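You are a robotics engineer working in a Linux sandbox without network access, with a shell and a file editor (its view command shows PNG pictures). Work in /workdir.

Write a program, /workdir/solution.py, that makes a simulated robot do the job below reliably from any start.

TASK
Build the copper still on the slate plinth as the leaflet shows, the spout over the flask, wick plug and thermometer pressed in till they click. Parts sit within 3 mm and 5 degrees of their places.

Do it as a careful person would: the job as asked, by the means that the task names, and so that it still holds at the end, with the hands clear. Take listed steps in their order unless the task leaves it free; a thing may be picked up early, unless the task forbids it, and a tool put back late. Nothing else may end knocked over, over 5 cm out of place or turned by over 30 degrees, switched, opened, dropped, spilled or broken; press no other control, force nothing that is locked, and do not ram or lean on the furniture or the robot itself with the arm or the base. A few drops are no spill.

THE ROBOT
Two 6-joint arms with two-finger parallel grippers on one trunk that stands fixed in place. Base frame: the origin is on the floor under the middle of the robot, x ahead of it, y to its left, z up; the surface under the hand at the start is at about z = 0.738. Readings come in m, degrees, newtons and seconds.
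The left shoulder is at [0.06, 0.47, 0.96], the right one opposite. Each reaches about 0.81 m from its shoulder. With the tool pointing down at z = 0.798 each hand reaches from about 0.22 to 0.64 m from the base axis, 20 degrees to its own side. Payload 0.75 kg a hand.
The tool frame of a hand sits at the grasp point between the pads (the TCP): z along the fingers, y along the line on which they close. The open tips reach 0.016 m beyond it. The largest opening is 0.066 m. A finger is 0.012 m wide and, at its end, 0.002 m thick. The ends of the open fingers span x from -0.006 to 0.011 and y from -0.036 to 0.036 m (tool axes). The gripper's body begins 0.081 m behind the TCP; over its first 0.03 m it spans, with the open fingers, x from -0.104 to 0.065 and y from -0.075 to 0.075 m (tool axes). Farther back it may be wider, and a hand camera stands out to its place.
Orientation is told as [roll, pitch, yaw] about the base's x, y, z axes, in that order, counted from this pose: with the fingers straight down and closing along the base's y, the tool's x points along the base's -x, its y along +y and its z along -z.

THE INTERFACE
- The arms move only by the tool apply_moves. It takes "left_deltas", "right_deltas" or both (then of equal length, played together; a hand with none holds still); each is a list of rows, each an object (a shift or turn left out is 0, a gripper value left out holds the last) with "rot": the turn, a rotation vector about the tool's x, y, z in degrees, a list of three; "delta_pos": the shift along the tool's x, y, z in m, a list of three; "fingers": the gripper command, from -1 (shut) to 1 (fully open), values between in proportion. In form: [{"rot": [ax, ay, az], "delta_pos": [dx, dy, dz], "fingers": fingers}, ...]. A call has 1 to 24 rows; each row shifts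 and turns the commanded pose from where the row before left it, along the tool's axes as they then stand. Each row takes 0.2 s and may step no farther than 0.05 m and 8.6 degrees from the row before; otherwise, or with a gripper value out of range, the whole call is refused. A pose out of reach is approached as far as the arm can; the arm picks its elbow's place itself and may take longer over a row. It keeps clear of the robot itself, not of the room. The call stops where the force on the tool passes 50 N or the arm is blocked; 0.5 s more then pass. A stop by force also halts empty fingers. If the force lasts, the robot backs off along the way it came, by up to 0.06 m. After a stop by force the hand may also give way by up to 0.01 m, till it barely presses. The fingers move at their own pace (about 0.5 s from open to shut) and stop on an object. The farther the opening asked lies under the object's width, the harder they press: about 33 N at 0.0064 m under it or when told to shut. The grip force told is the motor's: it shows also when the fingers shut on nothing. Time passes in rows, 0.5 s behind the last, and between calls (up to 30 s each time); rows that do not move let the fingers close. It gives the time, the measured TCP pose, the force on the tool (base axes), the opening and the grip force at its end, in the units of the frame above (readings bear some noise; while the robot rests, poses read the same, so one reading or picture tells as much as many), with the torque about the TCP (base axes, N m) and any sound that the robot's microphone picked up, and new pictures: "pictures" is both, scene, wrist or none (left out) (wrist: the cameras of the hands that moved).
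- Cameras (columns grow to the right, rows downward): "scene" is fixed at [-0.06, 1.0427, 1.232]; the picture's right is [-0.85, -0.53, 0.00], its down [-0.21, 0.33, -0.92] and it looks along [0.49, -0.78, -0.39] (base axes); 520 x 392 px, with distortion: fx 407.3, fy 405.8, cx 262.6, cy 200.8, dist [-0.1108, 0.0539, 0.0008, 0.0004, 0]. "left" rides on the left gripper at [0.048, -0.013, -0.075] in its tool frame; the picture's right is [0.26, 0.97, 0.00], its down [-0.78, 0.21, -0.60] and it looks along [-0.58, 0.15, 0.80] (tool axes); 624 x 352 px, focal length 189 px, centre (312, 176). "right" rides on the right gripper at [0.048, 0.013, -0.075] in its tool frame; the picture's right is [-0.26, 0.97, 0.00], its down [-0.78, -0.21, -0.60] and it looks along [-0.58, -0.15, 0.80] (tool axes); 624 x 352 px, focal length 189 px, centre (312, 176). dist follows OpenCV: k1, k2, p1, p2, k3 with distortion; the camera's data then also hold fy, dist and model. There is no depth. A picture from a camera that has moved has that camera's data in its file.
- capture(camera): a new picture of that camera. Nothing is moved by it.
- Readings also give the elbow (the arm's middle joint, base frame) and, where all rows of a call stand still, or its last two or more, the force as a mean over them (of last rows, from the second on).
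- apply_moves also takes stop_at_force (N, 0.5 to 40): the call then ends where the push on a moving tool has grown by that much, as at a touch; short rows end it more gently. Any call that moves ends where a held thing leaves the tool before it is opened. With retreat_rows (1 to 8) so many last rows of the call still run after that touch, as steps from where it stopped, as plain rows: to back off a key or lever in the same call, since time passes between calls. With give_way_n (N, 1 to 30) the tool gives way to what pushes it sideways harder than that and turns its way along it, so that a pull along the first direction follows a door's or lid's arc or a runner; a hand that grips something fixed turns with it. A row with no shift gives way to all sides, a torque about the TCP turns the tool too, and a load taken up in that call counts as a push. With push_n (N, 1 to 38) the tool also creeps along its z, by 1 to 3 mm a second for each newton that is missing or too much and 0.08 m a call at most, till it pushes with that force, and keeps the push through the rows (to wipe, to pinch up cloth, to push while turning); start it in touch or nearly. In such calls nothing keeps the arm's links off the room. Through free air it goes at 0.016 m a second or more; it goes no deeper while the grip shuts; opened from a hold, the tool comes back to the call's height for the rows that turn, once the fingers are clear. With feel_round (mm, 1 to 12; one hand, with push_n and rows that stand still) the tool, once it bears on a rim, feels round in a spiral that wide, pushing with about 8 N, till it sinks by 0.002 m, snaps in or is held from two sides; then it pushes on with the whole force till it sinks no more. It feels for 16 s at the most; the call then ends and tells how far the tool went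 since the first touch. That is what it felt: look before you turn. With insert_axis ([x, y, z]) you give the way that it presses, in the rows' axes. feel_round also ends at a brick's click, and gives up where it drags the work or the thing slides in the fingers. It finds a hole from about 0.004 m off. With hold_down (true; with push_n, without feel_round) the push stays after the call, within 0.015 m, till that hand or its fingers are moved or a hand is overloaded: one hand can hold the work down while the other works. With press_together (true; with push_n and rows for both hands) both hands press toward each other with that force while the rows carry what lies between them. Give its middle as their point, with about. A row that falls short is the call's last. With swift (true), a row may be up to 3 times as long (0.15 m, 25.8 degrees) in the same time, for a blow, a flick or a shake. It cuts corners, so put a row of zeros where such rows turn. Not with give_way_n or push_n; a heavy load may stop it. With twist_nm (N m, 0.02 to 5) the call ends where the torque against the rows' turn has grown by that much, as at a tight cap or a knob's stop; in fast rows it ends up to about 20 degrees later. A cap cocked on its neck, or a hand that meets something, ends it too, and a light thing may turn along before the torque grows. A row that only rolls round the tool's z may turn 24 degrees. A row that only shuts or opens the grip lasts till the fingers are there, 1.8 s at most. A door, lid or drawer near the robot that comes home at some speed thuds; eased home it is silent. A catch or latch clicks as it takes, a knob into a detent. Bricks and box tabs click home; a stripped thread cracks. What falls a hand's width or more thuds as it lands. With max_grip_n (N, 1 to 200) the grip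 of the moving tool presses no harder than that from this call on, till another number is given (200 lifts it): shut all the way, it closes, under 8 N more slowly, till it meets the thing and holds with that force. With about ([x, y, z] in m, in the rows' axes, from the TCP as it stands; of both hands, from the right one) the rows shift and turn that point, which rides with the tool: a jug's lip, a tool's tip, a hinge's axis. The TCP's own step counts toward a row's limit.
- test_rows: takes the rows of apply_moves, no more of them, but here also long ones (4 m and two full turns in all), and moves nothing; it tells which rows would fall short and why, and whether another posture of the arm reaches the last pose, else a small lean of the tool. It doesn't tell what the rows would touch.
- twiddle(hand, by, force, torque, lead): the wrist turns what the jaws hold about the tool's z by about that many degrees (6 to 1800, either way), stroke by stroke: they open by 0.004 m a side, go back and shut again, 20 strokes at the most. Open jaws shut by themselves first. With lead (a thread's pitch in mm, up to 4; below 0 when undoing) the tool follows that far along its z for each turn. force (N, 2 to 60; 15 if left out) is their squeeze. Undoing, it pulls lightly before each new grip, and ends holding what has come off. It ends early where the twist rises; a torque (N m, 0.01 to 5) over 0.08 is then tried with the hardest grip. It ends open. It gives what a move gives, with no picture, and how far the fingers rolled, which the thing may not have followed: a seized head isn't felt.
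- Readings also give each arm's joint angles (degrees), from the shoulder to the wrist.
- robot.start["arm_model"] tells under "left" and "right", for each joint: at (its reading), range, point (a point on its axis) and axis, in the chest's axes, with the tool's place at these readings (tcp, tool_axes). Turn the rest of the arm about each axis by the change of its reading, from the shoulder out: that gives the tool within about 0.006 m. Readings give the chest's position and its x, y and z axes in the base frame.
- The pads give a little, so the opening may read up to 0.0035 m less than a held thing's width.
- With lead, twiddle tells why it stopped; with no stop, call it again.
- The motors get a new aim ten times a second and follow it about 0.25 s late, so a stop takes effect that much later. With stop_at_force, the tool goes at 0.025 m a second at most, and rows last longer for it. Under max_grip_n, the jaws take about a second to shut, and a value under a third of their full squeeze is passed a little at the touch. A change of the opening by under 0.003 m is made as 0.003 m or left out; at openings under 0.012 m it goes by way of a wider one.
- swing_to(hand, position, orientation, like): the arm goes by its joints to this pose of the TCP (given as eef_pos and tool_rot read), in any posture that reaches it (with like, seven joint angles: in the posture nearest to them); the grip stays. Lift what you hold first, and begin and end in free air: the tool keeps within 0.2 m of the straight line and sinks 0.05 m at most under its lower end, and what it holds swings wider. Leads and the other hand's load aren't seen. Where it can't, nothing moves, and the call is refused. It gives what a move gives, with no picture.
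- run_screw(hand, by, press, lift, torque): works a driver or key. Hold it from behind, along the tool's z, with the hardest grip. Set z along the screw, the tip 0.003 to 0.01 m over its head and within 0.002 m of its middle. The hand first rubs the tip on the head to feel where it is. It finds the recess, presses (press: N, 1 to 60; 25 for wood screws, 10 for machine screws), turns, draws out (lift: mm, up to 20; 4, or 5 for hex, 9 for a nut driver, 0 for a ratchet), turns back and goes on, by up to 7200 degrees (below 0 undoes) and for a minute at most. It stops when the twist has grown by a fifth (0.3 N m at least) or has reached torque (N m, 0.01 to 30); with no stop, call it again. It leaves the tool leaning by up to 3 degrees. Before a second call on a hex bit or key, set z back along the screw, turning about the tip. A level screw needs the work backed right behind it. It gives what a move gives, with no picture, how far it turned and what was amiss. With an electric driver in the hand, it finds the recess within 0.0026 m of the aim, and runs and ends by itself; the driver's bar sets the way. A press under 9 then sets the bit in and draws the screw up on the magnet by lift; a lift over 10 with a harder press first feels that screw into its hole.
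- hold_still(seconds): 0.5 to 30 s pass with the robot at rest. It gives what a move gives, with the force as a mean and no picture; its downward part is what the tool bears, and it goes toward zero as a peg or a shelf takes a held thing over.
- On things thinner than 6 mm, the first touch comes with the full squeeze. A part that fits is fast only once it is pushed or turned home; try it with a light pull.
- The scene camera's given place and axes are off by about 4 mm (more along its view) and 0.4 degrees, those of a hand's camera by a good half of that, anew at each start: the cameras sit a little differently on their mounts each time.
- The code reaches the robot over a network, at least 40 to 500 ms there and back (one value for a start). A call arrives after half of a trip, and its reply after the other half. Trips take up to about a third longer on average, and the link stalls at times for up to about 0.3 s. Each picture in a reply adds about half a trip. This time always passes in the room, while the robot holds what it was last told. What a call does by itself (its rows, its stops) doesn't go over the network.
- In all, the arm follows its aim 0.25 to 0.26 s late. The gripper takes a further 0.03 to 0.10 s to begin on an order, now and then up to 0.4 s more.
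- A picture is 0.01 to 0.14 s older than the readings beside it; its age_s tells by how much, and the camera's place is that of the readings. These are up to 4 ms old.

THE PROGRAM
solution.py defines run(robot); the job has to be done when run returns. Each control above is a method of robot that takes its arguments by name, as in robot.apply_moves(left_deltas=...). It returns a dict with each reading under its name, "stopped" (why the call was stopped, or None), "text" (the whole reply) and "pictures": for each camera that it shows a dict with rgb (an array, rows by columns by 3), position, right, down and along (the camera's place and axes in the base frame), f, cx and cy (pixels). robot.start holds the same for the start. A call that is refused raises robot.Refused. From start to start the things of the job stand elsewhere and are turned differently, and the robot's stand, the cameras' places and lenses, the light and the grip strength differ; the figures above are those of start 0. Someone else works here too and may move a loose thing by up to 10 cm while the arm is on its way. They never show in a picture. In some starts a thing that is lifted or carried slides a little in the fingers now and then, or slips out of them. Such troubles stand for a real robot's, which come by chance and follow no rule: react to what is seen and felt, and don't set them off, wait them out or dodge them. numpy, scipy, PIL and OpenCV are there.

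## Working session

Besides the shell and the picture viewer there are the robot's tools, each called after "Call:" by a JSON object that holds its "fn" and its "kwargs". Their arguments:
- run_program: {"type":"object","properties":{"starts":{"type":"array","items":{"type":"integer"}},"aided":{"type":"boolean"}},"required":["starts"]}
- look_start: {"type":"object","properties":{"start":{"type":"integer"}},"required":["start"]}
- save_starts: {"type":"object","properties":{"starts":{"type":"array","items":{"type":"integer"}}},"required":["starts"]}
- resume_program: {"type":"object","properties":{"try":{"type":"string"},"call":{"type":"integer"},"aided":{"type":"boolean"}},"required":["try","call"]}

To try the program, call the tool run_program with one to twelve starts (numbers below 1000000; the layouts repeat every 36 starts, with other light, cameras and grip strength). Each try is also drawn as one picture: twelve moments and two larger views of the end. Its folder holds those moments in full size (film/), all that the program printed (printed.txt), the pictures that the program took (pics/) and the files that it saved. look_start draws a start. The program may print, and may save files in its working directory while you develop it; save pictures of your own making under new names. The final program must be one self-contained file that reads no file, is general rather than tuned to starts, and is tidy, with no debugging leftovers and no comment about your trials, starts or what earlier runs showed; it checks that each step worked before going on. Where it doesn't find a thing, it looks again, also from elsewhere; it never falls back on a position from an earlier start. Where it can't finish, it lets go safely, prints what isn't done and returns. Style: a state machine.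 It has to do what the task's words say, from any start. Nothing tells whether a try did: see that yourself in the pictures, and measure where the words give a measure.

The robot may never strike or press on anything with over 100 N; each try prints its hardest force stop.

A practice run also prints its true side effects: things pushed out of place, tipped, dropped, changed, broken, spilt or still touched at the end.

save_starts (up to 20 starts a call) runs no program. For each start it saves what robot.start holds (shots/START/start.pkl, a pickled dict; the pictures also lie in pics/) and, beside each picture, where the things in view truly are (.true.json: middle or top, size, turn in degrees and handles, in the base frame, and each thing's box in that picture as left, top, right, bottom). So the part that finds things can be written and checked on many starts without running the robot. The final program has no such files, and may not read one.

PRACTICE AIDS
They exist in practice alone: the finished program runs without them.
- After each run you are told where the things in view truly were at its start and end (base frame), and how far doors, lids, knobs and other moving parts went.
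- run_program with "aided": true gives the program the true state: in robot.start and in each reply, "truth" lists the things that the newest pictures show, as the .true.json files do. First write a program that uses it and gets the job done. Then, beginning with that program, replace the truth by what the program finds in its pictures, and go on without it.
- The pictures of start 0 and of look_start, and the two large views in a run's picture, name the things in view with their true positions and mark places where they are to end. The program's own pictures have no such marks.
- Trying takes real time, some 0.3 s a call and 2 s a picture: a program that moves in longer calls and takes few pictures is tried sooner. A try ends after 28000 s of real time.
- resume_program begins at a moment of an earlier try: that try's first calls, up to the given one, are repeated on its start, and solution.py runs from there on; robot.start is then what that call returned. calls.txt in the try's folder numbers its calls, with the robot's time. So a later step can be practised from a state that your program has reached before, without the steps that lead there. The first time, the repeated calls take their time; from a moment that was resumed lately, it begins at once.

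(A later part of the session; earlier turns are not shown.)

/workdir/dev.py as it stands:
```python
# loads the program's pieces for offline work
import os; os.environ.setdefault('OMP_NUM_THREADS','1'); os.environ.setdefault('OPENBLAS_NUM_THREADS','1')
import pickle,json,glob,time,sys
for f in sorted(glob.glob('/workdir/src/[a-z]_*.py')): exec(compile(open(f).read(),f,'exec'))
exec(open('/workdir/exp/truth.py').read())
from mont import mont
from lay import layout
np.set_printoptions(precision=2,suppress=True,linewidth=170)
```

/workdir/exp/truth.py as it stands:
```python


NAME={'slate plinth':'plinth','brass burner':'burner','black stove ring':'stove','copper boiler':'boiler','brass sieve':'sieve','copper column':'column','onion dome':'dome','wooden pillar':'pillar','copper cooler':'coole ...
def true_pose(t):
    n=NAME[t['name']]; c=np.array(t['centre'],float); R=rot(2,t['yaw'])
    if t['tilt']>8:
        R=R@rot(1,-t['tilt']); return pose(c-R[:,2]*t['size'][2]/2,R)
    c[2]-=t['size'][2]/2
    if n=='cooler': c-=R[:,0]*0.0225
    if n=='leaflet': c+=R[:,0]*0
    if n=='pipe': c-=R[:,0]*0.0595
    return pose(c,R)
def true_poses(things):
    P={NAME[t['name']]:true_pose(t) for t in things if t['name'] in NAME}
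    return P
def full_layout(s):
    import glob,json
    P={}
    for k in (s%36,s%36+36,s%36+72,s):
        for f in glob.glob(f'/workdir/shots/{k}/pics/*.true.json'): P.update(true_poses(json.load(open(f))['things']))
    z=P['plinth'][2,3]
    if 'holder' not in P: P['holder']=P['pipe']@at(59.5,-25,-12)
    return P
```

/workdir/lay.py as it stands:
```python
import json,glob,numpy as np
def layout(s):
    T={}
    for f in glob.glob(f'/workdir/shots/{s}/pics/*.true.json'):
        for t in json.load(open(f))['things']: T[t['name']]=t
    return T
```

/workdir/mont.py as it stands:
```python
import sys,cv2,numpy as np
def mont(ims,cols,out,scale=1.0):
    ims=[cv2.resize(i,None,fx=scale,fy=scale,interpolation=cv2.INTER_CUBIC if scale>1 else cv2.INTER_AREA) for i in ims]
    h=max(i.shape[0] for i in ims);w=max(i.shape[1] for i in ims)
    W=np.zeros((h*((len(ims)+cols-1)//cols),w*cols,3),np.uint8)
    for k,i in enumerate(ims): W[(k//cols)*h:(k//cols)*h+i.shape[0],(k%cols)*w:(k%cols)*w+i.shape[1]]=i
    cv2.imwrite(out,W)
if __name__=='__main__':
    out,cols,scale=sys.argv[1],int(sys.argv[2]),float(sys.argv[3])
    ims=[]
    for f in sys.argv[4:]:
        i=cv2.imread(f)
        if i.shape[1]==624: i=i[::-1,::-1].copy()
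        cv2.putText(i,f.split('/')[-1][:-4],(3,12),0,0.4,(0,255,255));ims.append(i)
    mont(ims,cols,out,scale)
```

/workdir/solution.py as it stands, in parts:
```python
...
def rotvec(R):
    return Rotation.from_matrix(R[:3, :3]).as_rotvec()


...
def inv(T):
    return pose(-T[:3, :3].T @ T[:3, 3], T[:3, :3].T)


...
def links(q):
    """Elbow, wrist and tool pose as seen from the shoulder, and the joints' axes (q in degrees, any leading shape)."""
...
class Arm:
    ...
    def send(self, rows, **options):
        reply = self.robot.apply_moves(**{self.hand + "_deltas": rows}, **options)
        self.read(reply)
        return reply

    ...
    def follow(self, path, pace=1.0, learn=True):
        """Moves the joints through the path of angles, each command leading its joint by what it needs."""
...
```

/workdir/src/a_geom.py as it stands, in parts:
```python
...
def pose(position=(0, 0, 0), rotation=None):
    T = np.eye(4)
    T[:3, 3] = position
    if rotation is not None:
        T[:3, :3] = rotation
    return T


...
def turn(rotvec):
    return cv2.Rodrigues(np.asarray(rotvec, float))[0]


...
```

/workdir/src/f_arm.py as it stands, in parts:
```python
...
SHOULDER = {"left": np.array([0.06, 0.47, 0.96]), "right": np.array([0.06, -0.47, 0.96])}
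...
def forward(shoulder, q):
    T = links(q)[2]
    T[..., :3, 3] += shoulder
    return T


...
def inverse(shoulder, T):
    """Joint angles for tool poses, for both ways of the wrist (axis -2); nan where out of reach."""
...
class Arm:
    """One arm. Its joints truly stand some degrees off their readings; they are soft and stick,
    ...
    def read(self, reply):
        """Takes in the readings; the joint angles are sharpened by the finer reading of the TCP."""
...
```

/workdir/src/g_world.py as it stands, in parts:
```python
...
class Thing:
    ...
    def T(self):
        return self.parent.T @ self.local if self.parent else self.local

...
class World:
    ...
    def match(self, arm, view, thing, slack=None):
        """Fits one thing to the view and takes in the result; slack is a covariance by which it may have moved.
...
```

```bash
cd /workdir && cat > jl.py <<'EOF'
from dev import *
class R0: pass
def joints(run):
    log=pickle.load(open(glob.glob(f'runs/{run}*/log.pkl')[0],'rb')); out={'left':[],'right':[]}
    import re
    r=R0(); r.start=log[0][3]; arms={h:Arm(r,h,0) for h in out}; T={h:forward(SHOULDER[h],arms[h].q) for h in out}; aim={h:arms[h].q for h in out}
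    for n,name,k,rep in log:
        for h in out:
            if name=='swing_to' and k['hand']==h:
                T[h]=pose(k['position'],Rotation.from_euler('xyz',k['orientation'],degrees=True).as_matrix()*[-1,1,-1]); arms[h].read(rep); c=inverse(SHOULDER[h],T[h]); aim[h]=c[np.argmin(np.abs(c-arms[h].q).sum(1))]
            if name=='apply_moves' and h+'_deltas' in k:
                path=[aim[h]]
                for row in k[h+'_deltas']:
                    T[h]=T[h]@pose(row.get('delta_pos',(0,0,0)),turn(np.radians(row.get('rot',(0,0,0)))))
                    c=inverse(SHOULDER[h],T[h]); aim[h]=c[np.argmin(np.abs(c-aim[h]).sum(1))]; path.append(aim[h])
                q0=arms[h].q; arms[h].read(rep)
                out[h].append(dict(n=n,path=np.array(path),q0=q0,q1=arms[h].q,F=arms[h].wrench,t=rep['time_s'],grip=rep[h+'_finger_force']))
    return out
if __name__=='__main__':
    o=joints(sys.argv[1]); a,b=int(sys.argv[3]),int(sys.argv[4])
    for m in o[sys.argv[2]]:
        if a<=m['n']<=b: print(m['n'],len(m['path'])-1,'daim',m['path'][-1]-m['path'][0],'dq',m['q1']-m['q0'],'lead',m['path'][-1]-m['q1'])
EOF
python jl.py 014_start18 right 526 548; python jl.py 014_start18 right 788 826
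```

```text
526 2 daim [-0.52 -0.    0.   -1.05  1.   -0.33] dq [-0.59 -0.14  0.37 -0.84  0.83 -0.39] lead [-0.24 -1.3  -0.14  0.02 -0.04 -0.43]
527 2 daim [-0.    0.   -1.29 -0.   -1.01  0.  ] dq [-0.05 -0.05 -0.84 -0.11 -0.83 -0.13] lead [-0.19 -1.24 -0.6   0.13 -0.21 -0.29]
528 2 daim [ 0.   -0.    1.12  0.37 -0.   -0.  ] dq [ 0.   -0.12  0.65  0.36 -0.44 -0.03] lead [-0.19 -1.12 -0.13  0.14  0.23 -0.26]
529 1 daim [ 0.   -0.    0.44  0.   -0.   -0.  ] dq [-0.06 -0.    0.26  0.05  0.08 -0.05] lead [-0.13 -1.12  0.05  0.09  0.15 -0.22]
532 2 daim [ 0.54 -0.    1.02 -0.21 -0.93  0.2 ] dq [ 0.13  0.03  0.98  0.03 -0.64 -0.11] lead [ 0.28 -1.15  0.09 -0.15 -0.15  0.1 ]
535 2 daim [ 0.    1.72 -0.01  0.5  -0.3  -0.85] dq [ 0.22  0.01  0.53  0.01 -0.39 -0.28] lead [ 0.06  0.56 -0.45  0.34 -0.06 -0.47]
536 2 daim [-0.    0.   -0.58 -0.84  0.    0.68] dq [-0.01  0.33 -0.86 -0.3   0.23  0.01] lead [ 0.08  0.23 -0.17 -0.2  -0.29  0.19]
537 5 daim [-0.46 -1.76  1.1   0.91 -1.18 -0.88] dq [-0.11  0.07  0.12  0.28 -0.96 -0.32] lead [-0.27 -1.61  0.82  0.42 -0.51 -0.37]
538 2 daim [ 0.    0.02  0.35  0.01 -0.36  0.62] dq [-0.08 -0.43  0.92  0.19 -0.52 -0.01] lead [-0.19 -1.16  0.24  0.23 -0.35  0.26]
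539 2 daim [ 0.32 -0.    0.34 -0.53 -0.36 -0.04] dq [ 0.09 -0.31  0.64 -0.18 -0.66  0.03] lead [ 0.04 -0.85 -0.06 -0.12 -0.05  0.19]
540 2 daim [-0.32  1.31 -1.98  0.49  2.59  0.24] dq [-0.21 -0.03 -1.09  0.07  2.01  0.4 ] lead [-0.07  0.49 -0.95  0.3   0.53  0.04]
541 2 daim [ 0.32  0.27 -0.11 -0.53 -0.93 -0.73] dq [ 0.    0.27 -0.48 -0.43 -0.04 -0.33] lead [ 0.25  0.5  -0.58  0.2  -0.36 -0.36]
544 2 daim [ 0.   -0.    0.56  0.92 -0.   -0.3 ] dq [ 0.01  0.17  0.16  1.07 -0.48 -0.59] lead [ 0.24  0.32 -0.18  0.06  0.12 -0.07]
545 2 daim [-0.   -0.    0.   -0.12  1.07  0.42] dq [ 0.02 -0.03  0.29 -0.02  0.78  0.21] lead [ 0.22  0.35 -0.47 -0.05  0.41  0.14]
546 2 daim [-0.   -1.58  0.   -0.29 -0.67  0.11] dq [-0.   -0.05 -0.01 -0.11 -0.17  0.01] lead [ 0.22 -1.18 -0.45 -0.22 -0.1   0.24]
547 1 daim [ 0.    0.    0.   -0.18 -0.22  0.1 ] dq [ 0.02  0.    0.02 -0.57 -0.29  0.01] lead [ 0.2  -1.18 -0.48  0.17 -0.02  0.33]
548 2 daim [-0.    0.    0.    0.23 -0.    0.13] dq [ 0.06 -0.01 -0.   -0.    0.    0.08] lead [ 0.14 -1.17 -0.47  0.4  -0.03  0.38]
788 2 daim [-0.17 -0.28  1.16  1.49 -2.14 -1.33] dq [-0.15 -0.55  1.2   1.03 -1.71 -1.07] lead [-0.01 -1.19 -0.03  0.19 -0.41  0.09]
791 2 daim [ 0.    1.96 -0.01 -0.8   0.6   0.86] dq [-0.01  0.51  0.39 -0.62  0.4   0.89] lead [-0.    0.27 -0.43  0.01 -0.21  0.06]
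792 2 daim [-0.    0.   -0.56  0.46 -0.   -0.23] dq [ 0.01  0.08 -0.71 -0.05  0.05  0.03] lead [-0.01  0.19 -0.27  0.53 -0.26 -0.21]
793 1 daim [-0.    0.    0.    0.32 -0.   -0.28] dq [-0.02 -0.03  0.01  0.35 -0.06 -0.15] lead [ 0.01  0.22 -0.28  0.5  -0.2  -0.34]
794 4 daim [-0.   -1.61  0.83  0.08 -0.98 -0.33] dq [-0.    0.03 -0.01  0.41 -0.4  -0.59] lead [ 0.01 -1.42  0.57  0.17 -0.78 -0.08]
795 2 daim [ 0.   -0.07  0.51 -0.46 -0.43  0.31] dq [-0.01 -0.32  0.95 -0.29 -0.82 -0.01] lead [ 0.02 -1.17  0.13 -0.   -0.38  0.24]
796 1 daim [ 0.   -0.07  0.5   0.   -0.42 -0.09] dq [ 0.01  0.    0.37 -0.04 -0.43  0.01] lead [ 0.01 -1.24  0.26  0.04 -0.37  0.14]
797 2 daim [ 0.   -0.06  0.49  0.53 -0.42 -0.  ] dq [ 0.01 -0.22  0.66  0.22 -0.67  0.09] lead [-0.   -1.08  0.09  0.34 -0.12  0.05]
798 3 daim [-0.    1.94 -3.41 -0.63  3.17  0.52] dq [-0.02  0.02 -1.85 -0.09  2.37  0.27] lead [ 0.02  0.84 -1.47 -0.2   0.68  0.31]
799 1 daim [ 0.    0.46 -0.23 -0.18  0.1   0.09] dq [ 0.01  0.77 -0.94 -0.68  0.67  0.56] lead [ 0.01  0.53 -0.77  0.31  0.1  -0.17]
802 2 daim [-0.   -2.06  1.23  0.71 -1.26 -0.71] dq [-0.02 -0.25  0.42  0.39 -0.95 -0.62] lead [ 0.03 -1.28  0.03  0.63 -0.21 -0.26]
803 2 daim [ 0.   -0.    0.3   0.18  0.65 -0.  ] dq [ 0.   -0.33  0.99  0.65 -0.06 -0.4 ] lead [ 0.03 -0.95 -0.66  0.15  0.5   0.15]
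804 2 daim [ 0.    0.    0.   -0.3  -0.88  0.07] dq [-0.   -0.17  0.2  -0.05 -0.86  0.03] lead [ 0.03 -0.77 -0.86 -0.09  0.48  0.19]
805 2 daim [ 0.    0.    0.   -0.39  0.55  0.35] dq [-0.1  -0.01  0.05 -0.09  0.72  0.17] lead [ 0.13 -0.76 -0.91 -0.39  0.31  0.37]
806 2 daim [ 0.    1.5  -0.13 -0.    0.    0.  ] dq [-0.05  0.27 -0.46 -0.29  0.43 -0.  ] lead [ 0.18  0.47 -0.59 -0.11 -0.12  0.37]
807 2 daim [0.   0.   0.   0.58 0.34 0.  ] dq [-0.01  0.03  0.08  0.38  0.15  0.08] lead [ 0.19  0.44 -0.67  0.09  0.07  0.3 ]
808 2 daim [-0.    0.    0.   -0.   -0.48 -0.26] dq [ 0.03  0.07 -0.03 -0.02 -0.01  0.06] lead [ 0.17  0.37 -0.63  0.11 -0.4  -0.02]
809 2 daim [-0.    0.   -0.26 -0.31 -0.25  0.  ] dq [-0.03 -0.   -0.02  0.03 -0.58 -0.03] lead [ 0.2   0.37 -0.87 -0.23 -0.07  0.01]
810 3 daim [ 0.02 -1.27  0.75 -0.4  -0.49 -0.05] dq [ 0.    0.03  0.18 -0.59 -0.44 -0.  ] lead [ 0.21 -0.93 -0.3  -0.05 -0.12 -0.04]
811 2 daim [ 0.   -0.07  0.51  0.36 -0.43 -0.09] dq [ 0.12  0.01 -0.   -0.11 -0.24  0.02] lead [ 0.09 -1.02  0.21  0.42 -0.31 -0.15]
812 1 daim [ 0.   -0.07  0.5   0.02 -0.42 -0.09] dq [ 0.01 -0.24  0.88  0.01 -0.72 -0.18] lead [ 0.08 -0.84 -0.17  0.44 -0.01 -0.06]
813 1 daim [ 0.   -0.06  0.49  0.02 -0.42 -0.09] dq [ 0.   -0.1   0.18 -0.01 -0.2  -0.05] lead [ 0.08 -0.8   0.13  0.47 -0.23 -0.09]
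814 3 daim [-0.    1.71 -3.76 -0.16  3.08  0.96] dq [-0.02  0.28 -2.46  0.27  2.48  0.63] lead [ 0.1   0.64 -1.17  0.05  0.38  0.24]
815 2 daim [ 0.06  0.1   0.96 -0.3  -0.73 -0.48] dq [ 0.01  0.31  0.2  -0.4  -0.32 -0.24] lead [ 0.16  0.42 -0.41  0.14 -0.03  0.01]
818 2 daim [-0.   -1.34  0.49  0.44 -0.   -0.  ] dq [-0.01  0.01  0.15  0.32  0.03 -0.02] lead [ 0.17 -0.92 -0.07  0.26 -0.06  0.03]
819 2 daim [ 0.    0.    0.    0.23  0.68 -0.  ] dq [-0.04  0.02  0.32  0.09  0.25 -0.06] lead [ 0.21 -0.94 -0.39  0.4   0.37  0.09]
820 2 daim [-0.   -0.15  0.    0.23 -0.69 -0.  ] dq [ 0.02 -0.13  0.13  0.49 -0.45  0.12] lead [ 0.19 -0.97 -0.52  0.14  0.13 -0.03]
821 2 daim [-0.   -0.14  0.11 -0.28 -0.   -0.18] dq [ 0.01 -0.02  0.05  0.01 -0.06 -0.38] lead [ 0.18 -1.08 -0.47 -0.16  0.19  0.18]
822 2 daim [-0.   -0.15  0.12 -0.32 -0.    0.27] dq [-0.01 -0.19  0.07 -0.19 -0.    0.04] lead [ 0.19 -1.04 -0.41 -0.28  0.2   0.41]
823 1 daim [ 0.08 -0.12  0.78 -0.2  -0.61  0.12] dq [-0.01 -0.05  0.46 -0.28 -0.26  0.31] lead [ 0.28 -1.11 -0.09 -0.2  -0.15  0.22]
824 2 daim [ 0.07 -0.19  1.14  0.46 -1.03 -0.38] dq [ 0.18 -0.16  1.15 -0.21 -1.06  0.02] lead [ 0.16 -1.15 -0.09  0.46 -0.12 -0.18]
825 2 daim [-0.15 -0.14  0.79  0.36 -0.64 -0.5 ] dq [-0.01 -0.07  0.39  0.39 -0.22 -0.48] lead [ 0.03 -1.22  0.3   0.43 -0.54 -0.2 ]
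826 1 daim [ 0.   -0.09  0.77  0.   -0.67 -0.14] dq [-0.03  0.02  0.51  0.09 -0.56 -0.2 ] lead [ 0.06 -1.32  0.56  0.34 -0.64 -0.14]
```

```bash
cd /workdir && cat > exp/fine.py <<'EOF'

import pickle
np.set_printoptions(precision=2,suppress=True,linewidth=170)
def rows(arm,aims):
    out=[];P=links(np.array([arm.aim,*aims]))[2]
    for a,b in zip(P,P[1:]):
        s=inv(a)@b; out.append({"delta_pos":s[:3,3].tolist(),"rot":np.degrees(rotvec(s)).tolist()})
    q0=arm.q; arm.send(out); arm.aim=aims[-1]; return arm.q-q0
def run(robot):
    arm=Arm(robot,'right',0); g=np.random.default_rng(int(abs(robot.start['right_eef_pos'][0])*1e5)); L=[]
    Q=np.array([40,22,95,10,55,0.]); arm.follow([Q]); up=[];dn=[]
    for k in range(3):
        for s,l in((1,up),(-1,dn)):
            rows(arm,list(np.linspace(arm.aim,Q+s*3,7)[1:])); l.append(arm.aim-arm.q)
    print('up',np.array(up),'\ndn',np.array(dn)); up=np.mean(up,0);dn=np.mean(dn,0); mid=(up+dn)/2; half=(up-dn)/2
    print('mid',mid,'half',half)
    for k in range(30):
        j=[1,2,4,0,3][k%5]; s=g.choice([-1,1]); d=[.15,.3,.5][k//10]; e=np.eye(6)[j]
        c=rows(arm,[arm.q+mid]); a=arm.q+mid+e*s*half; dq=rows(arm,[a,a+e*s*d/2,a+e*s*d]); L.append(('single',j,s*d,c,dq)); print('single',j,s*d,'centre',c,'dq',dq)
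    for k in range(24):
        t=arm.q+g.uniform(-.5,.5,6); v=k%4
        if v==0: w=[(-1)**i*2.2*(1-i/12) for i in range(13)]
        if v==1: w=[(-1)**(i//2)*1.7*(1-i/20) for i in range(21)]
        if v==2: w=[(-1)**i*3.5*(1-i/20) for i in range(21)]
        if v==3: w=[(-1)**i*1.6*(1-i/22) for i in range(23)]
        rows(arm,[t+mid+x*(half+.1) for x in w]); L.append(('dither',v,arm.q-t)); print('dither',v,arm.q-t)
    for k in range(40):
        j=[1,2,4,0,3][k%5]; s=g.choice([-1,1]); d=[.1,.3,.5,.8][k//10]; e=np.eye(6)[j]
        a=arm.q+mid; dq=rows(arm,[a,a+e*s*(half+d),a]); L.append(('kick',j,s*d,dq)); print('kick',j,s*d,dq)
    pickle.dump((L,mid,half),open('fine.pkl','wb'))
EOF
cp solution.py /tmp/sol_dev.py; cat src/[a-f]_*.py exp/fine.py > solution.py
```

```text
(no output)
```

Call:
{"fn": "run_program", "kwargs": {"starts": [1,2,3,4]}}

```text
start 1: the program crashed; ended at 70 s after 68 calls; force stops 0; side effects: none; picture: runs/015_start1/film.png
truly, at the start (base frame, m): slate plinth middle [0.39, -0.073, 0.749], turned -81.0 degrees; brass burner middle [0.203, 0.331, 0.749], turned -105.0 degrees; black stove ring middle [0.469, 0.29, 0.764], turned 13.0 degrees; copper boiler middle [0.32, 0.323, 0.775], turned -54.0 degrees; brass sieve middle [0.216, 0.052, 0.753], turned -157.0 degrees; copper column middle [0.499, 0.033, 0.76], turned -172.0 degrees; onion dome middle [0.366, 0.196, 0.767], turned 99.0 degrees; wooden pillar middle [0.251, -0.088, 0.776], turned -78.0 degrees; copper cooler middle [0.28, -0.348, 0.777], turned -174.0 degrees; cooling coil middle [0.266, -0.214, 0.782], turned -119.0 degrees; receiving flask middle [0.551, -0.268, 0.766], turned -74.0 degrees; swan neck pipe middle [0.449, -0.386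, 0.788], turned -81.0 degrees; wick plug middle [0.584, -0.33, 0.745], turned -15.0 degrees; round thermometer middle [0.559, -0.196, 0.749], turned -104.0 degrees; pipe holder middle [0.425, -0.39, 0.768], turned -81.0 degrees; knurled spindle middle [0.325, 0.438, 0.786], turned -86.0 degrees
truly, at the end (base frame, m): slate plinth middle [0.39, -0.073, 0.749], turned -81.0 degrees; brass burner middle [0.203, 0.331, 0.749], turned -105.0 degrees; black stove ring middle [0.469, 0.29, 0.764], turned 13.0 degrees; copper boiler middle [0.32, 0.323, 0.775], turned -54.0 degrees; brass sieve middle [0.216, 0.052, 0.753], turned -157.0 degrees; copper column middle [0.499, 0.033, 0.76], turned -172.0 degrees; onion dome middle [0.366, 0.196, 0.767], turned 99.0 degrees; wooden pillar middle [0.251, -0.088, 0.776], turned -78.0 degrees; copper cooler middle [0.28, -0.348, 0.777], turned -174.0 degrees; cooling coil middle [0.266, -0.214, 0.782], turned -119.0 degrees; receiving flask middle [0.551, -0.268, 0.766], turned -74.0 degrees; swan neck pipe middle [0.449, -0.386, 0.788], turned -81.0 degrees; wick plug middle [0.584, -0.33, 0.745], turned -15.0 degrees; round thermometer middle [0.559, -0.196, 0.749], turned -104.0 degrees; pipe holder middle [0.425, -0.39, 0.768], turned -81.0 degrees; knurled spindle middle [0.325, 0.438, 0.786], turned -86.0 degrees
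 0.3 centre [0. 0. 0. 0. 0. 0.] dq [ 0.28  0.04 -0.01 -0.12  0.    0.23]
single 3 -0.3 centre [0. 0. 0. 0. 0. 0.] dq [ 0.02 -0.03 -0.01 -0.8   0.01  0.47]
single 1 -0.3 centre [ 0.03 -0.   -0.   -0.05  0.    0.03] dq [ 0.01 -0.19  0.01  0.25  0.09 -0.02]
single 2 0.3 centre [-0.01  0.01 -0.02  0.09 -0.   -0.03] dq [ 0.04 -0.02  0.51  0.19  0.    0.01]
single 4 -0.3 centre [ 0.    0.   -0.02 -0.05  0.1   0.03] dq [-0.04 -0.02  0.02  0.06 -0.7   0.  ]
single 0 0.3 centre [0. 0. 0. 0. 0. 0.] dq [ 0.35 -0.    0.05 -0.05 -0.01  0.28]
single 3 -0.3 centre [0. 0. 0. 0. 0. 0.] dq [ 0.   -0.01 -0.01 -0.   -0.09 -0.01]
single 1 0.5 centre [ 0.01 -0.    0.   -0.02 -0.    0.01] dq [-0.    0.7  -0.05 -0.03 -0.11  0.11]
single 2 0.5 centre [-0.03  0.    0.02  0.11 -0.06 -0.1 ] dq [ 0.02  0.01  0.62  0.05 -0.21  0.03]
single 4 -0.5 centre [ 0.01 -0.01  0.01  0.    0.    0.  ] dq [-0.04 -0.04  0.    0.04 -0.52 -0.03]
single 0 0.5 centre [ 0.   -0.   -0.01 -0.   -0.16 -0.01] dq [ 0.52  0.01 -0.   -0.09 -0.03  0.18]
single 3 0.5 centre [0. 0. 0. 0. 0. 0.] dq [ 0.01  0.02 -0.    0.7  -0.07 -0.08]
single 1 -0.5 centre [0. 0. 0. 0. 0. 0.] dq [-0.01 -0.49  0.01  0.   -0.01  0.08]
single 2 0.5 centre [-0.02 -0.01 -0.    0.01 -0.1   0.03] dq [-0.01 -0.03  0.6   0.02 -0.08 -0.01]
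single 4 -0.5 centre [ 0.01  0.01  0.03 -0.03 -0.01  0.01] dq [-0.    0.01  0.01  0.09 -0.61 -0.03]
single 0 -0.5 centre [0. 0. 0. 0. 0. 0.] dq [-0.33  0.   -0.02 -0.   -0.02  0.13]
single 3 -0.5 centre [ 0.01  0.    0.01 -0.08 -0.    0.08] dq [ 0.06 -0.   -0.   -0.77 -0.02  0.04]
Traceback (most recent call last):
  File "solution.py", line 890, in run
    rows(arm,[t+mid+x*(half+.1) for x in w]); L.append(('dither',v,arm.q-t)); print('dither',v,arm.q-t)
    ~~~~^^^^^^^^^^^^^^^^^^^^^^^^^^^^^^^^^^^^
  File "solution.py", line 872, in rows
    q0=arm.q; arm.send(out); arm.aim=aims[-1]; return arm.q-q0
              ~~~~~~~~^^^^^
  File "solution.py", line 746, in send
    reply = self.robot.apply_moves(**{self.hand + "_deltas": rows}, **options)
Refused: row 2 steps farther than a row can; nothing moved

start 2: the program crashed; ended at 95 s after 70 calls; force stops 0; side effects: none; picture: runs/015_start2/film.png
truly, at the start (base frame, m): slate plinth middle [0.611, -0.056, 0.759], turned 18.0 degrees; brass burner middle [0.63, 0.17, 0.76], turned -3.0 degrees; black stove ring middle [0.631, 0.336, 0.775], turned 23.0 degrees; copper boiler middle [0.517, 0.28, 0.786], turned -97.0 degrees; brass sieve middle [0.576, 0.085, 0.763], turned 72.0 degrees; copper column middle [0.33, -0.013, 0.771], turned -100.0 degrees; onion dome middle [0.493, 0.391, 0.778], turned 76.0 degrees; wooden pillar middle [0.408, -0.313, 0.787], turned -103.0 degrees; copper cooler middle [0.414, -0.441, 0.787], turned 111.0 degrees; cooling coil middle [0.39, -0.126, 0.793], turned -71.0 degrees; receiving flask middle [0.63, -0.326, 0.777], turned -122.0 degrees; swan neck pipe middle [0.551, -0.289, 0.799], turned -87.0 degrees; wick plug middle [0.7, -0.325, 0.755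], turned -97.0 degrees; round thermometer middle [0.434, -0.234, 0.759], turned -137.0 degrees; pipe holder middle [0.526, -0.291, 0.779], turned -87.0 degrees
truly, at the end (base frame, m): slate plinth middle [0.611, -0.056, 0.759], turned 18.0 degrees; brass burner middle [0.63, 0.17, 0.76], turned -3.0 degrees; black stove ring middle [0.631, 0.336, 0.775], turned 23.0 degrees; copper boiler middle [0.517, 0.28, 0.786], turned -97.0 degrees; brass sieve middle [0.576, 0.085, 0.763], turned 72.0 degrees; copper column middle [0.33, -0.013, 0.771], turned -100.0 degrees; onion dome middle [0.493, 0.391, 0.778], turned 76.0 degrees; wooden pillar middle [0.408, -0.313, 0.787], turned -103.0 degrees; copper cooler middle [0.414, -0.441, 0.787], turned 111.0 degrees; cooling coil middle [0.39, -0.126, 0.793], turned -71.0 degrees; receiving flask middle [0.63, -0.326, 0.777], turned -122.0 degrees; swan neck pipe middle [0.551, -0.289, 0.799], turned -87.0 degrees; wick plug middle [0.7, -0.325, 0.755], turned -97.0 degrees; round thermometer middle [0.434, -0.234, 0.759], turned -137.0 degrees; pipe holder middle [0.526, -0.291, 0.779], turned -87.0 degrees; knurled spindle middle [0.461, 0.509, 0.796], turned -86.0 degrees
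-0.3 centre [ 0.    0.01 -0.01  0.08  0.   -0.22] dq [-0.05 -0.04 -0.03 -0.16  0.09 -0.02]
single 2 -0.3 centre [ 0.   -0.02 -0.02  0.01 -0.16  0.04] dq [ 0.01 -0.03 -0.39 -0.01  0.16 -0.03]
single 4 0.3 centre [-0.01  0.   -0.01  0.01 -0.05  0.04] dq [-0.01  0.04 -0.01 -0.01  0.52 -0.02]
single 0 0.3 centre [-0.01 -0.01  0.01 -0.    0.   -0.  ] dq [ 0.1  -0.01  0.03 -0.01 -0.04  0.1 ]
single 3 0.3 centre [ 0.02  0.01 -0.04  0.21  0.01 -0.4 ] dq [-0.04  0.02 -0.03  0.31  0.04 -0.21]
single 1 -0.5 centre [-0.02 -0.02  0.01  0.02  0.01 -0.06] dq [-0.02 -0.26 -0.02 -0.17  0.1  -0.05]
single 2 0.5 centre [-0.    0.03 -0.08  0.02 -0.08 -0.06] dq [-0.02 -0.    0.49 -0.08 -0.13 -0.09]
single 4 0.5 centre [-0.    0.01 -0.1  -0.01  0.2  -0.03] dq [ 0.03 -0.01  0.03  0.01  0.56  0.05]
single 0 0.5 centre [ 0.01 -0.    0.01  0.    0.1   0.01] dq [ 0.34 -0.    0.03 -0.01 -0.16  0.06]
single 3 0.5 centre [ 0.01  0.   -0.01 -0.03  0.01 -0.23] dq [-0.11  0.02 -0.    0.51 -0.01 -0.11]
single 1 0.5 centre [-0.13 -0.01  0.02  0.2  -0.02 -0.28] dq [-0.19  0.78  0.    0.27 -0.06 -0.52]
single 2 -0.5 centre [-0.02  0.   -0.05  0.06  0.2  -0.06] dq [-0.02  0.   -0.72 -0.04  0.06 -0.1 ]
single 4 0.5 centre [0. 0. 0. 0. 0. 0.] dq [-0.06  0.03 -0.04 -0.02  0.69 -0.02]
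single 0 -0.5 centre [ 0.   -0.   -0.06 -0.    0.04  0.  ] dq [-0.65 -0.01 -0.18  0.03  0.08 -0.28]
single 3 -0.5 centre [ 0.01 -0.03 -0.11  0.    0.22  0.02] dq [-0.03  0.02 -0.14 -0.53  0.09 -0.05]
dither 0 [-0.08  0.23  0.02  0.02  0.05 -0.24]
dither 1 [-0.1   0.24 -0.38 -0.07  0.15 -0.43]
Traceback (most recent call last):
  File "solution.py", line 890, in run
    rows(arm,[t+mid+x*(half+.1) for x in w]); L.append(('dither',v,arm.q-t)); print('dither',v,arm.q-t)
    ~~~~^^^^^^^^^^^^^^^^^^^^^^^^^^^^^^^^^^^^
  File "solution.py", line 872, in rows
    q0=arm.q; arm.send(out); arm.aim=aims[-1]; return arm.q-q0
              ~~~~~~~~^^^^^
  File "solution.py", line 746, in send
    reply = self.robot.apply_moves(**{self.hand + "_deltas": rows}, **options)
Refused: row 2 steps farther than a row can; nothing moved

start 3: the program crashed; ended at 90 s after 70 calls; force stops 0; side effects: none; picture: runs/015_start3/film.png
truly, at the start (base frame, m): slate plinth middle [0.627, -0.101, 0.748], turned 12.0 degrees; brass burner middle [0.564, 0.164, 0.749], turned 154.0 degrees; black stove ring middle [0.382, -0.036, 0.764], turned -109.0 degrees; copper boiler middle [0.486, 0.278, 0.775], turned 123.0 degrees; brass sieve middle [0.304, 0.08, 0.752], turned 146.0 degrees; copper column middle [0.443, 0.131, 0.76], turned -9.0 degrees; onion dome middle [0.325, 0.228, 0.767], turned 170.0 degrees; wooden pillar middle [0.378, -0.273, 0.776], turned -18.0 degrees; copper cooler middle [0.289, -0.425, 0.776], turned -119.0 degrees; cooling coil middle [0.387, -0.133, 0.782], turned 47.0 degrees; receiving flask middle [0.408, -0.371, 0.766], turned -174.0 degrees; swan neck pipe middle [0.569, -0.349, 0.788], turned -64.0 degrees; wick plug middle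 [0.55, -0.466, 0.752], turned 78.0 degrees; round thermometer middle [0.415, -0.486, 0.748], turned -60.0 degrees; pipe holder middle [0.546, -0.36, 0.768], turned -64.0 degrees
truly, at the end (base frame, m): slate plinth middle [0.627, -0.101, 0.748], turned 12.0 degrees; brass burner middle [0.564, 0.164, 0.749], turned 154.0 degrees; black stove ring middle [0.382, -0.036, 0.764], turned -109.0 degrees; copper boiler middle [0.486, 0.278, 0.775], turned 123.0 degrees; brass sieve middle [0.304, 0.08, 0.752], turned 146.0 degrees; copper column middle [0.443, 0.131, 0.76], turned -9.0 degrees; onion dome middle [0.325, 0.228, 0.767], turned 170.0 degrees; wooden pillar middle [0.378, -0.273, 0.776], turned -18.0 degrees; copper cooler middle [0.289, -0.425, 0.776], turned -119.0 degrees; cooling coil middle [0.387, -0.133, 0.782], turned 47.0 degrees; receiving flask middle [0.408, -0.371, 0.766], turned -174.0 degrees; swan neck pipe middle [0.569, -0.349, 0.788], turned -64.0 degrees; wick plug middle [0.55, -0.466, 0.752], turned 78.0 degrees; round thermometer middle [0.415, -0.486, 0.748], turned -60.0 degrees; pipe holder middle [0.546, -0.36, 0.768], turned -64.0 degrees
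1]
single 1 0.3 centre [-0.01  0.   -0.   -0.   -0.   -0.01] dq [ 0.05  0.28  0.01  0.14 -0.03 -0.07]
single 2 -0.3 centre [0.06 0.01 0.02 0.08 0.06 0.21] dq [ 0.08 -0.   -0.15  0.3   0.05 -0.  ]
single 4 0.3 centre [ 0.   -0.    0.   -0.03 -0.1   0.05] dq [0.04 0.01 0.02 0.05 0.49 0.14]
single 0 0.3 centre [ 0.02 -0.01 -0.   -0.04  0.09  0.13] dq [ 0.46 -0.04  0.06 -0.11 -0.02  0.56]
single 3 0.3 centre [ 0.07 -0.01  0.01 -0.03 -0.02  0.04] dq [ 0.05 -0.    0.01  0.26 -0.01  0.04]
single 1 -0.5 centre [ 0.01  0.01 -0.01  0.   -0.    0.  ] dq [ 0.   -0.26 -0.16  0.1   0.5   0.01]
single 2 0.5 centre [ 0.   -0.03  0.    0.16 -0.01  0.  ] dq [ 0.   -0.04  0.11  0.03  0.21  0.21]
single 4 -0.5 centre [ 0.01  0.02  0.04  0.21  0.08 -0.  ] dq [ 0.02  0.04 -0.12  0.09 -0.09  0.08]
single 0 -0.5 centre [-0.02 -0.01  0.02  0.19 -0.1  -0.03] dq [-0.22 -0.01 -0.04  0.17 -0.01  0.04]
single 3 -0.5 centre [-0.02  0.   -0.    0.02 -0.1   0.07] dq [ 0.01  0.01 -0.01 -0.18 -0.01  0.06]
single 1 0.5 centre [0. 0. 0. 0. 0. 0.] dq [ 0.02  0.64  0.04 -0.09 -0.1   0.08]
single 2 -0.5 centre [-0.02  0.01  0.03  0.28  0.13 -0.08] dq [ 0.01  0.02 -0.36  0.02  0.08  0.1 ]
single 4 0.5 centre [ 0.   -0.04 -0.06  0.18 -0.28 -0.04] dq [ 0.18  0.03 -0.03  0.22  0.22 -0.1 ]
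single 0 0.5 centre [ 0.03 -0.01 -0.    0.11  0.26  0.  ] dq [ 0.4  -0.02  0.05  0.26 -0.1   0.  ]
single 3 0.5 centre [ 0.01  0.01 -0.01  0.   -0.01  0.  ] dq [ 0.07  0.01  0.    0.94 -0.05 -0.19]
dither 0 [-0.02  0.52 -0.06  0.01 -0.08 -0.27]
dither 1 [ 0.02  0.3  -0.09  0.12 -0.11 -0.01]
Traceback (most recent call last):
  File "solution.py", line 890, in run
    rows(arm,[t+mid+x*(half+.1) for x in w]); L.append(('dither',v,arm.q-t)); print('dither',v,arm.q-t)
    ~~~~^^^^^^^^^^^^^^^^^^^^^^^^^^^^^^^^^^^^
  File "solution.py", line 872, in rows
    q0=arm.q; arm.send(out); arm.aim=aims[-1]; return arm.q-q0
              ~~~~~~~~^^^^^
  File "solution.py", line 746, in send
    reply = self.robot.apply_moves(**{self.hand + "_deltas": rows}, **options)
Refused: row 2 steps farther than a row can; nothing moved

start 4: the program crashed; ended at 91 s after 68 calls; force stops 0; side effects: none; picture: runs/015_start4/film.png
truly, at the start (base frame, m): slate plinth middle [0.367, 0.005, 0.751], turned -90.0 degrees; brass burner middle [0.348, 0.339, 0.751], turned -160.0 degrees; black stove ring middle [0.492, 0.033, 0.766], turned -39.0 degrees; copper boiler middle [0.422, 0.467, 0.777], turned 4.0 degrees; brass sieve middle [0.198, -0.066, 0.755], turned 34.0 degrees; copper column middle [0.365, 0.242, 0.762], turned -26.0 degrees; onion dome middle [0.274, 0.219, 0.769], turned -63.0 degrees; wooden pillar middle [0.53, -0.112, 0.778], turned -62.0 degrees; copper cooler middle [0.276, -0.39, 0.779], turned -16.0 degrees; cooling coil middle [0.218, 0.1, 0.784], turned 51.0 degrees; receiving flask middle [0.211, -0.164, 0.768], turned -30.0 degrees; swan neck pipe middle [0.429, -0.316, 0.79], turned -89.0 degrees; wick plug middle [0.418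, -0.427, 0.747], turned -65.0 degrees; round thermometer middle [0.513, -0.201, 0.751], turned 139.0 degrees; leaflet middle [0.616, 0.342, 0.87], turned -90.0 degrees; knurled spindle middle [0.32, 0.535, 0.788], turned -90.0 degrees
truly, at the end (base frame, m): slate plinth middle [0.367, 0.005, 0.751], turned -90.0 degrees; brass burner middle [0.348, 0.339, 0.751], turned -160.0 degrees; black stove ring middle [0.492, 0.033, 0.766], turned -39.0 degrees; copper boiler middle [0.422, 0.467, 0.777], turned 4.0 degrees; brass sieve middle [0.198, -0.066, 0.755], turned 34.0 degrees; copper column middle [0.365, 0.242, 0.762], turned -26.0 degrees; onion dome middle [0.274, 0.219, 0.769], turned -63.0 degrees; wooden pillar middle [0.53, -0.112, 0.778], turned -62.0 degrees; copper cooler middle [0.276, -0.39, 0.779], turned -16.0 degrees; cooling coil middle [0.218, 0.1, 0.784], turned 51.0 degrees; receiving flask middle [0.211, -0.164, 0.768], turned -30.0 degrees; swan neck pipe middle [0.429, -0.316, 0.79], turned -89.0 degrees; wick plug middle [0.418, -0.427, 0.747], turned -65.0 degrees; round thermometer middle [0.513, -0.201, 0.751], turned 139.0 degrees; pipe holder middle [0.404, -0.317, 0.77], turned -89.0 degrees; leaflet middle [0.616, 0.342, 0.87], turned -90.0 degrees
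  0.2   0.03 -0.41]
single 3 -0.3 centre [-0.03  0.01 -0.03  0.1   0.07 -0.34] dq [-0.12  0.01 -0.02 -0.43  0.   -0.21]
single 1 -0.3 centre [0. 0. 0. 0. 0. 0.] dq [-0.   -0.    0.    0.01 -0.01  0.04]
single 2 0.3 centre [ 0.02 -0.02  0.05  0.11  0.12 -0.12] dq [ 0.02 -0.01  0.16  0.01  0.21 -0.08]
single 4 0.3 centre [-0.03 -0.02 -0.37  0.08  0.22 -0.03] dq [-0.02  0.03 -0.34 -0.02  0.35 -0.03]
single 0 -0.3 centre [-0.03 -0.01  0.03  0.01  0.34 -0.04] dq [-0.35  0.01 -0.04  0.02  0.07 -0.23]
single 3 0.3 centre [-0.02 -0.04 -0.16  0.09  0.24 -0.12] dq [-0.03  0.06 -0.13  0.63  0.14 -0.26]
single 1 0.5 centre [-0.06  0.01 -0.02  0.11  0.01 -0.21] dq [-0.17  0.6   0.04  0.38 -0.01 -0.5 ]
single 2 -0.5 centre [-0.03  0.01 -0.02  0.17  0.1  -0.21] dq [-0.02 -0.03 -0.73 -0.    0.14 -0.15]
single 4 0.5 centre [-0.15  0.08 -0.04  0.19 -0.03 -0.28] dq [-0.02 -0.07  0.04  0.04  0.76 -0.06]
single 0 -0.5 centre [-0.03 -0.   -0.01 -0.01  0.06 -0.01] dq [-0.79  0.05 -0.05  0.17 -0.01 -0.39]
single 3 -0.5 centre [-0.05  0.    0.01 -0.01  0.01 -0.12] dq [-0.04 -0.01 -0.01 -0.33 -0.03 -0.07]
single 1 0.5 centre [0. 0. 0. 0. 0. 0.] dq [-0.07  0.46  0.03  0.1  -0.14 -0.42]
single 2 0.5 centre [-0.04  0.14 -0.04  0.19  0.05 -0.27] dq [-0.02  0.01  0.82  0.05 -0.09 -0.24]
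single 4 -0.5 centre [ 0.   -0.    0.03  0.   -0.04 -0.  ] dq [-0.   -0.02  0.03  0.01 -0.18 -0.12]
single 0 -0.5 centre [-0.02 -0.01 -0.02 -0.02 -0.   -0.05] dq [-0.6   0.01  0.01  0.14 -0.02 -0.3 ]
single 3 0.5 centre [0. 0. 0. 0. 0. 0.] dq [-0.11 -0.   -0.03  0.78  0.   -0.25]
Traceback (most recent call last):
  File "solution.py", line 890, in run
    rows(arm,[t+mid+x*(half+.1) for x in w]); L.append(('dither',v,arm.q-t)); print('dither',v,arm.q-t)
    ~~~~^^^^^^^^^^^^^^^^^^^^^^^^^^^^^^^^^^^^
  File "solution.py", line 872, in rows
    q0=arm.q; arm.send(out); arm.aim=aims[-1]; return arm.q-q0
              ~~~~~~~~^^^^^
  File "solution.py", line 746, in send
    reply = self.robot.apply_moves(**{self.hand + "_deltas": rows}, **options)
Refused: row 2 steps farther than a row can; nothing moved
```

```bash
cd /workdir; for s in 1 2 3 4; do head -7 runs/015_start$s/printed.txt; done; python - <<'EOF'
import re,numpy as np
np.set_printoptions(precision=2,suppress=True,linewidth=170)
D=[]
for s in (1,2,3,4):
    for l in open(f'/workdir/runs/015_start{s}/printed.txt'):
        m=re.match(r'single (\d) (\S+) centre \[(.*?)\] dq \[(.*?)\]',l)
        if m: D.append([s,int(m[1]),float(m[2]),*map(float,m[3].split()),*map(float,m[4].split())])
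D=np.array(D)
for j in range(5):
    d=D[D[:,1]==j]; dq=d[:,9:]; x=dq[:,j]
    print(j,'slope others',(dq.T@x)/(x@x),'resid',(dq-np.outer(x,(dq.T@x)/(x@x))).std(0),' own err by size',[np.round((x*np.sign(d[:,2])-abs(d[:,2]))[abs(d[:,2])==a],2) for a in (.15,)], np.round([(x*np.sign(d[:,2])-abs(d[:,2])).mean(),(x*np.sign(d[:,2])-abs(d[:,2])).std()],2))
EOF
```

```text
up [[ 0.13  0.64  0.23  0.24  0.27  0.08]
 [ 0.13  0.53  0.41  0.03  0.27  0.38]
 [ 0.18  0.41  0.67  0.02 -0.07  0.18]] 
dn [[ 0.09 -1.13 -0.31 -0.59 -0.7   0.23]
 [ 0.   -1.06 -0.3  -0.43 -0.36  0.2 ]
 [-0.09 -1.14 -0.27 -0.5  -0.45 -0.12]]
mid [ 0.07 -0.29  0.07 -0.2  -0.17  0.16] half [0.07 0.82 0.36 0.3  0.33 0.06]
up [[ 0.06  0.35  0.33 -0.01  0.08  0.09]
 [ 0.08  0.56  0.18 -0.09  0.46  0.21]
 [-0.1   0.65  0.34  0.19  0.05 -0.2 ]] 
dn [[-0.05 -1.12 -0.1  -0.58 -0.74  0.2 ]
 [-0.06 -1.11 -0.26 -0.39 -0.7  -0.1 ]
 [-0.16 -0.94 -0.59 -0.52 -0.26 -0.14]]
mid [-0.04 -0.27 -0.02 -0.23 -0.19  0.01] half [0.05 0.79 0.3  0.26 0.38 0.02]
up [[ 0.3   0.28  0.51  0.28  0.27  0.36]
 [ 0.1   0.44  0.62  0.39 -0.05 -0.05]
 [ 0.04  0.45  0.24  0.32  0.39  0.18]] 
dn [[ 0.2  -1.23 -0.06 -0.23 -0.6   0.18]
 [-0.16 -1.22 -0.39  0.01 -0.22 -0.4 ]
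 [ 0.31 -1.21  0.12 -0.19 -0.75  0.01]]
mid [ 0.13 -0.41  0.17  0.09 -0.16  0.05] half [0.02 0.81 0.28 0.23 0.36 0.12]
up [[-0.06  0.4   0.63 -0.19 -0.05  0.17]
 [-0.24  0.3   0.85  0.08 -0.15 -0.11]
 [ 0.06  0.66  0.28 -0.29 -0.02  0.2 ]] 
dn [[-0.17 -1.33 -0.03 -0.51 -0.52 -0.16]
 [-0.01 -1.12 -0.77 -0.9  -0.14  0.11]
 [-0.45 -1.11 -0.94 -0.69  0.18 -0.4 ]]
mid [-0.14 -0.37  0.   -0.42 -0.11 -0.03] half [0.07 0.82 0.58 0.28 0.04 0.12]
0 slope others [ 1.   -0.01  0.1  -0.15 -0.08  0.53] resid [0.   0.02 0.04 0.09 0.05 0.16]  own err by size [array([-0.15,  0.  , -0.12, -0.15, -0.03, -0.15, -0.16,  0.21])] [-0.05  0.15]
1 slope others [-0.08  1.    0.02  0.09 -0.16 -0.25] resid [0.06 0.   0.09 0.15 0.17 0.18]  own err by size [array([ 0.01,  0.01,  0.01, -0.14,  0.26, -0.06,  0.11, -0.13])] [-0.05  0.17]
2 slope others [ 0.   -0.    1.    0.04 -0.24 -0.03] resid [0.03 0.02 0.   0.12 0.14 0.1 ]  own err by size [array([ 0.06, -0.11,  0.17,  0.29, -0.08,  0.57,  0.32, -0.15])] [0.1  0.22]
3 slope others [-0.03  0.01  0.02  1.   -0.01 -0.27] resid [0.06 0.02 0.06 0.   0.05 0.14]  own err by size [array([ 0.54,  0.38,  0.23,  0.13, -0.01,  0.21, -0.17,  0.54])] [0.12 0.25]
4 slope others [-0.    0.01 -0.03 -0.08  1.    0.05] resid [0.05 0.03 0.07 0.1  0.   0.11]  own err by size [array([ 0.13, -0.09, -0.05,  0.14,  0.24,  0.42,  0.  , -0.15])] [0.07 0.22]
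```

```bash
cd /workdir && cat > j2.py <<'EOF'
from jl import *
o=joints('014_start18')
for h in o:
    M=[m for m in o[h] if np.abs(m['path'][-1]-m['path'][0]).max()>0]
    # last direction of each joint
    way=np.zeros(6); X=[];W=[];Q=[];B=[]
    for m in M:
        dq=m['q1']-m['q0']; d=np.diff(m['path'],axis=0)
        big=(np.abs(dq)>1.0)&(np.sign(d[-1])==np.sign(dq))
        X.append(m['path'][-1]-m['q1']); W.append(np.sign(dq)); B.append(big); Q.append(m['q1'])
    X,W,B,Q=map(np.array,(X,W,B,Q)); R=np.full(X.shape,np.nan)
    for j in range(6):
        k=B[:,j]; el,wr,T,ax=links(Q[k]); reach=np.hypot(T[:,0,3],T[:,1,3]); fore=np.sin(np.radians(Q[k,1]+Q[k,2]))
        A=np.c_[np.ones(k.sum()),W[k,j],reach,fore,T[:,2,2]]
        c=np.linalg.lstsq(A,X[k,j],rcond=None)[0]; R[k,j]=X[k,j]-A@c; print(h,j,k.sum(),c,'sd',R[k,j].std().round(2))
    print(np.ma.corrcoef(np.ma.masked_invalid(R).T).data)
EOF
python j2.py
```

```text
left 0 35 [ 0.91 -0.09  2.5  -3.67 -1.36] sd 0.43
left 1 65 [-0.82  0.9  -4.14  2.84  0.11] sd 0.29
left 2 80 [ 1.76  0.54  1.24 -2.43  0.41] sd 0.44
left 3 30 [-1.04  0.13 -4.36  3.27 -0.12] sd 0.36
left 4 81 [-0.61  0.24 -1.01  0.13 -1.18] sd 0.3
left 5 43 [ 1.45  0.14  3.93 -3.4   0.27] sd 0.43
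[[ 1.   -0.09  0.   -0.8   0.01  0.8 ]
 [-0.09  1.   -0.5  -0.18  0.35  0.22]
 [ 0.   -0.5   1.    0.26 -0.67 -0.21]
 [-0.8  -0.18  0.26  1.   -0.28 -0.73]
 [ 0.01  0.35 -0.67 -0.28  1.    0.11]
 [ 0.8   0.22 -0.21 -0.73  0.11  1.  ]]
right 0 39 [-0.45 -0.01 -3.71  3.54  1.08] sd 0.34
right 1 96 [-0.26  0.77 -3.48  2.22  0.41] sd 0.31
right 2 101 [ 0.76  0.44  1.05 -1.46  0.18] sd 0.45
right 3 53 [-0.93  0.31  3.71 -1.11  0.18] sd 0.55
right 4 115 [ 0.21  0.3  -0.68 -0.22 -0.32] sd 0.28
right 5 64 [ 0.73  0.18 -3.12  1.17  0.11] sd 0.49
[[ 1.    0.44 -0.22 -0.21  0.06  0.43]
 [ 0.44  1.   -0.57 -0.18  0.24  0.26]
 [-0.22 -0.57  1.    0.19 -0.75 -0.17]
 [-0.21 -0.18  0.19  1.   -0.3  -0.89]
 [ 0.06  0.24 -0.75 -0.3   1.    0.2 ]
 [ 0.43  0.26 -0.17 -0.89  0.2   1.  ]]
```

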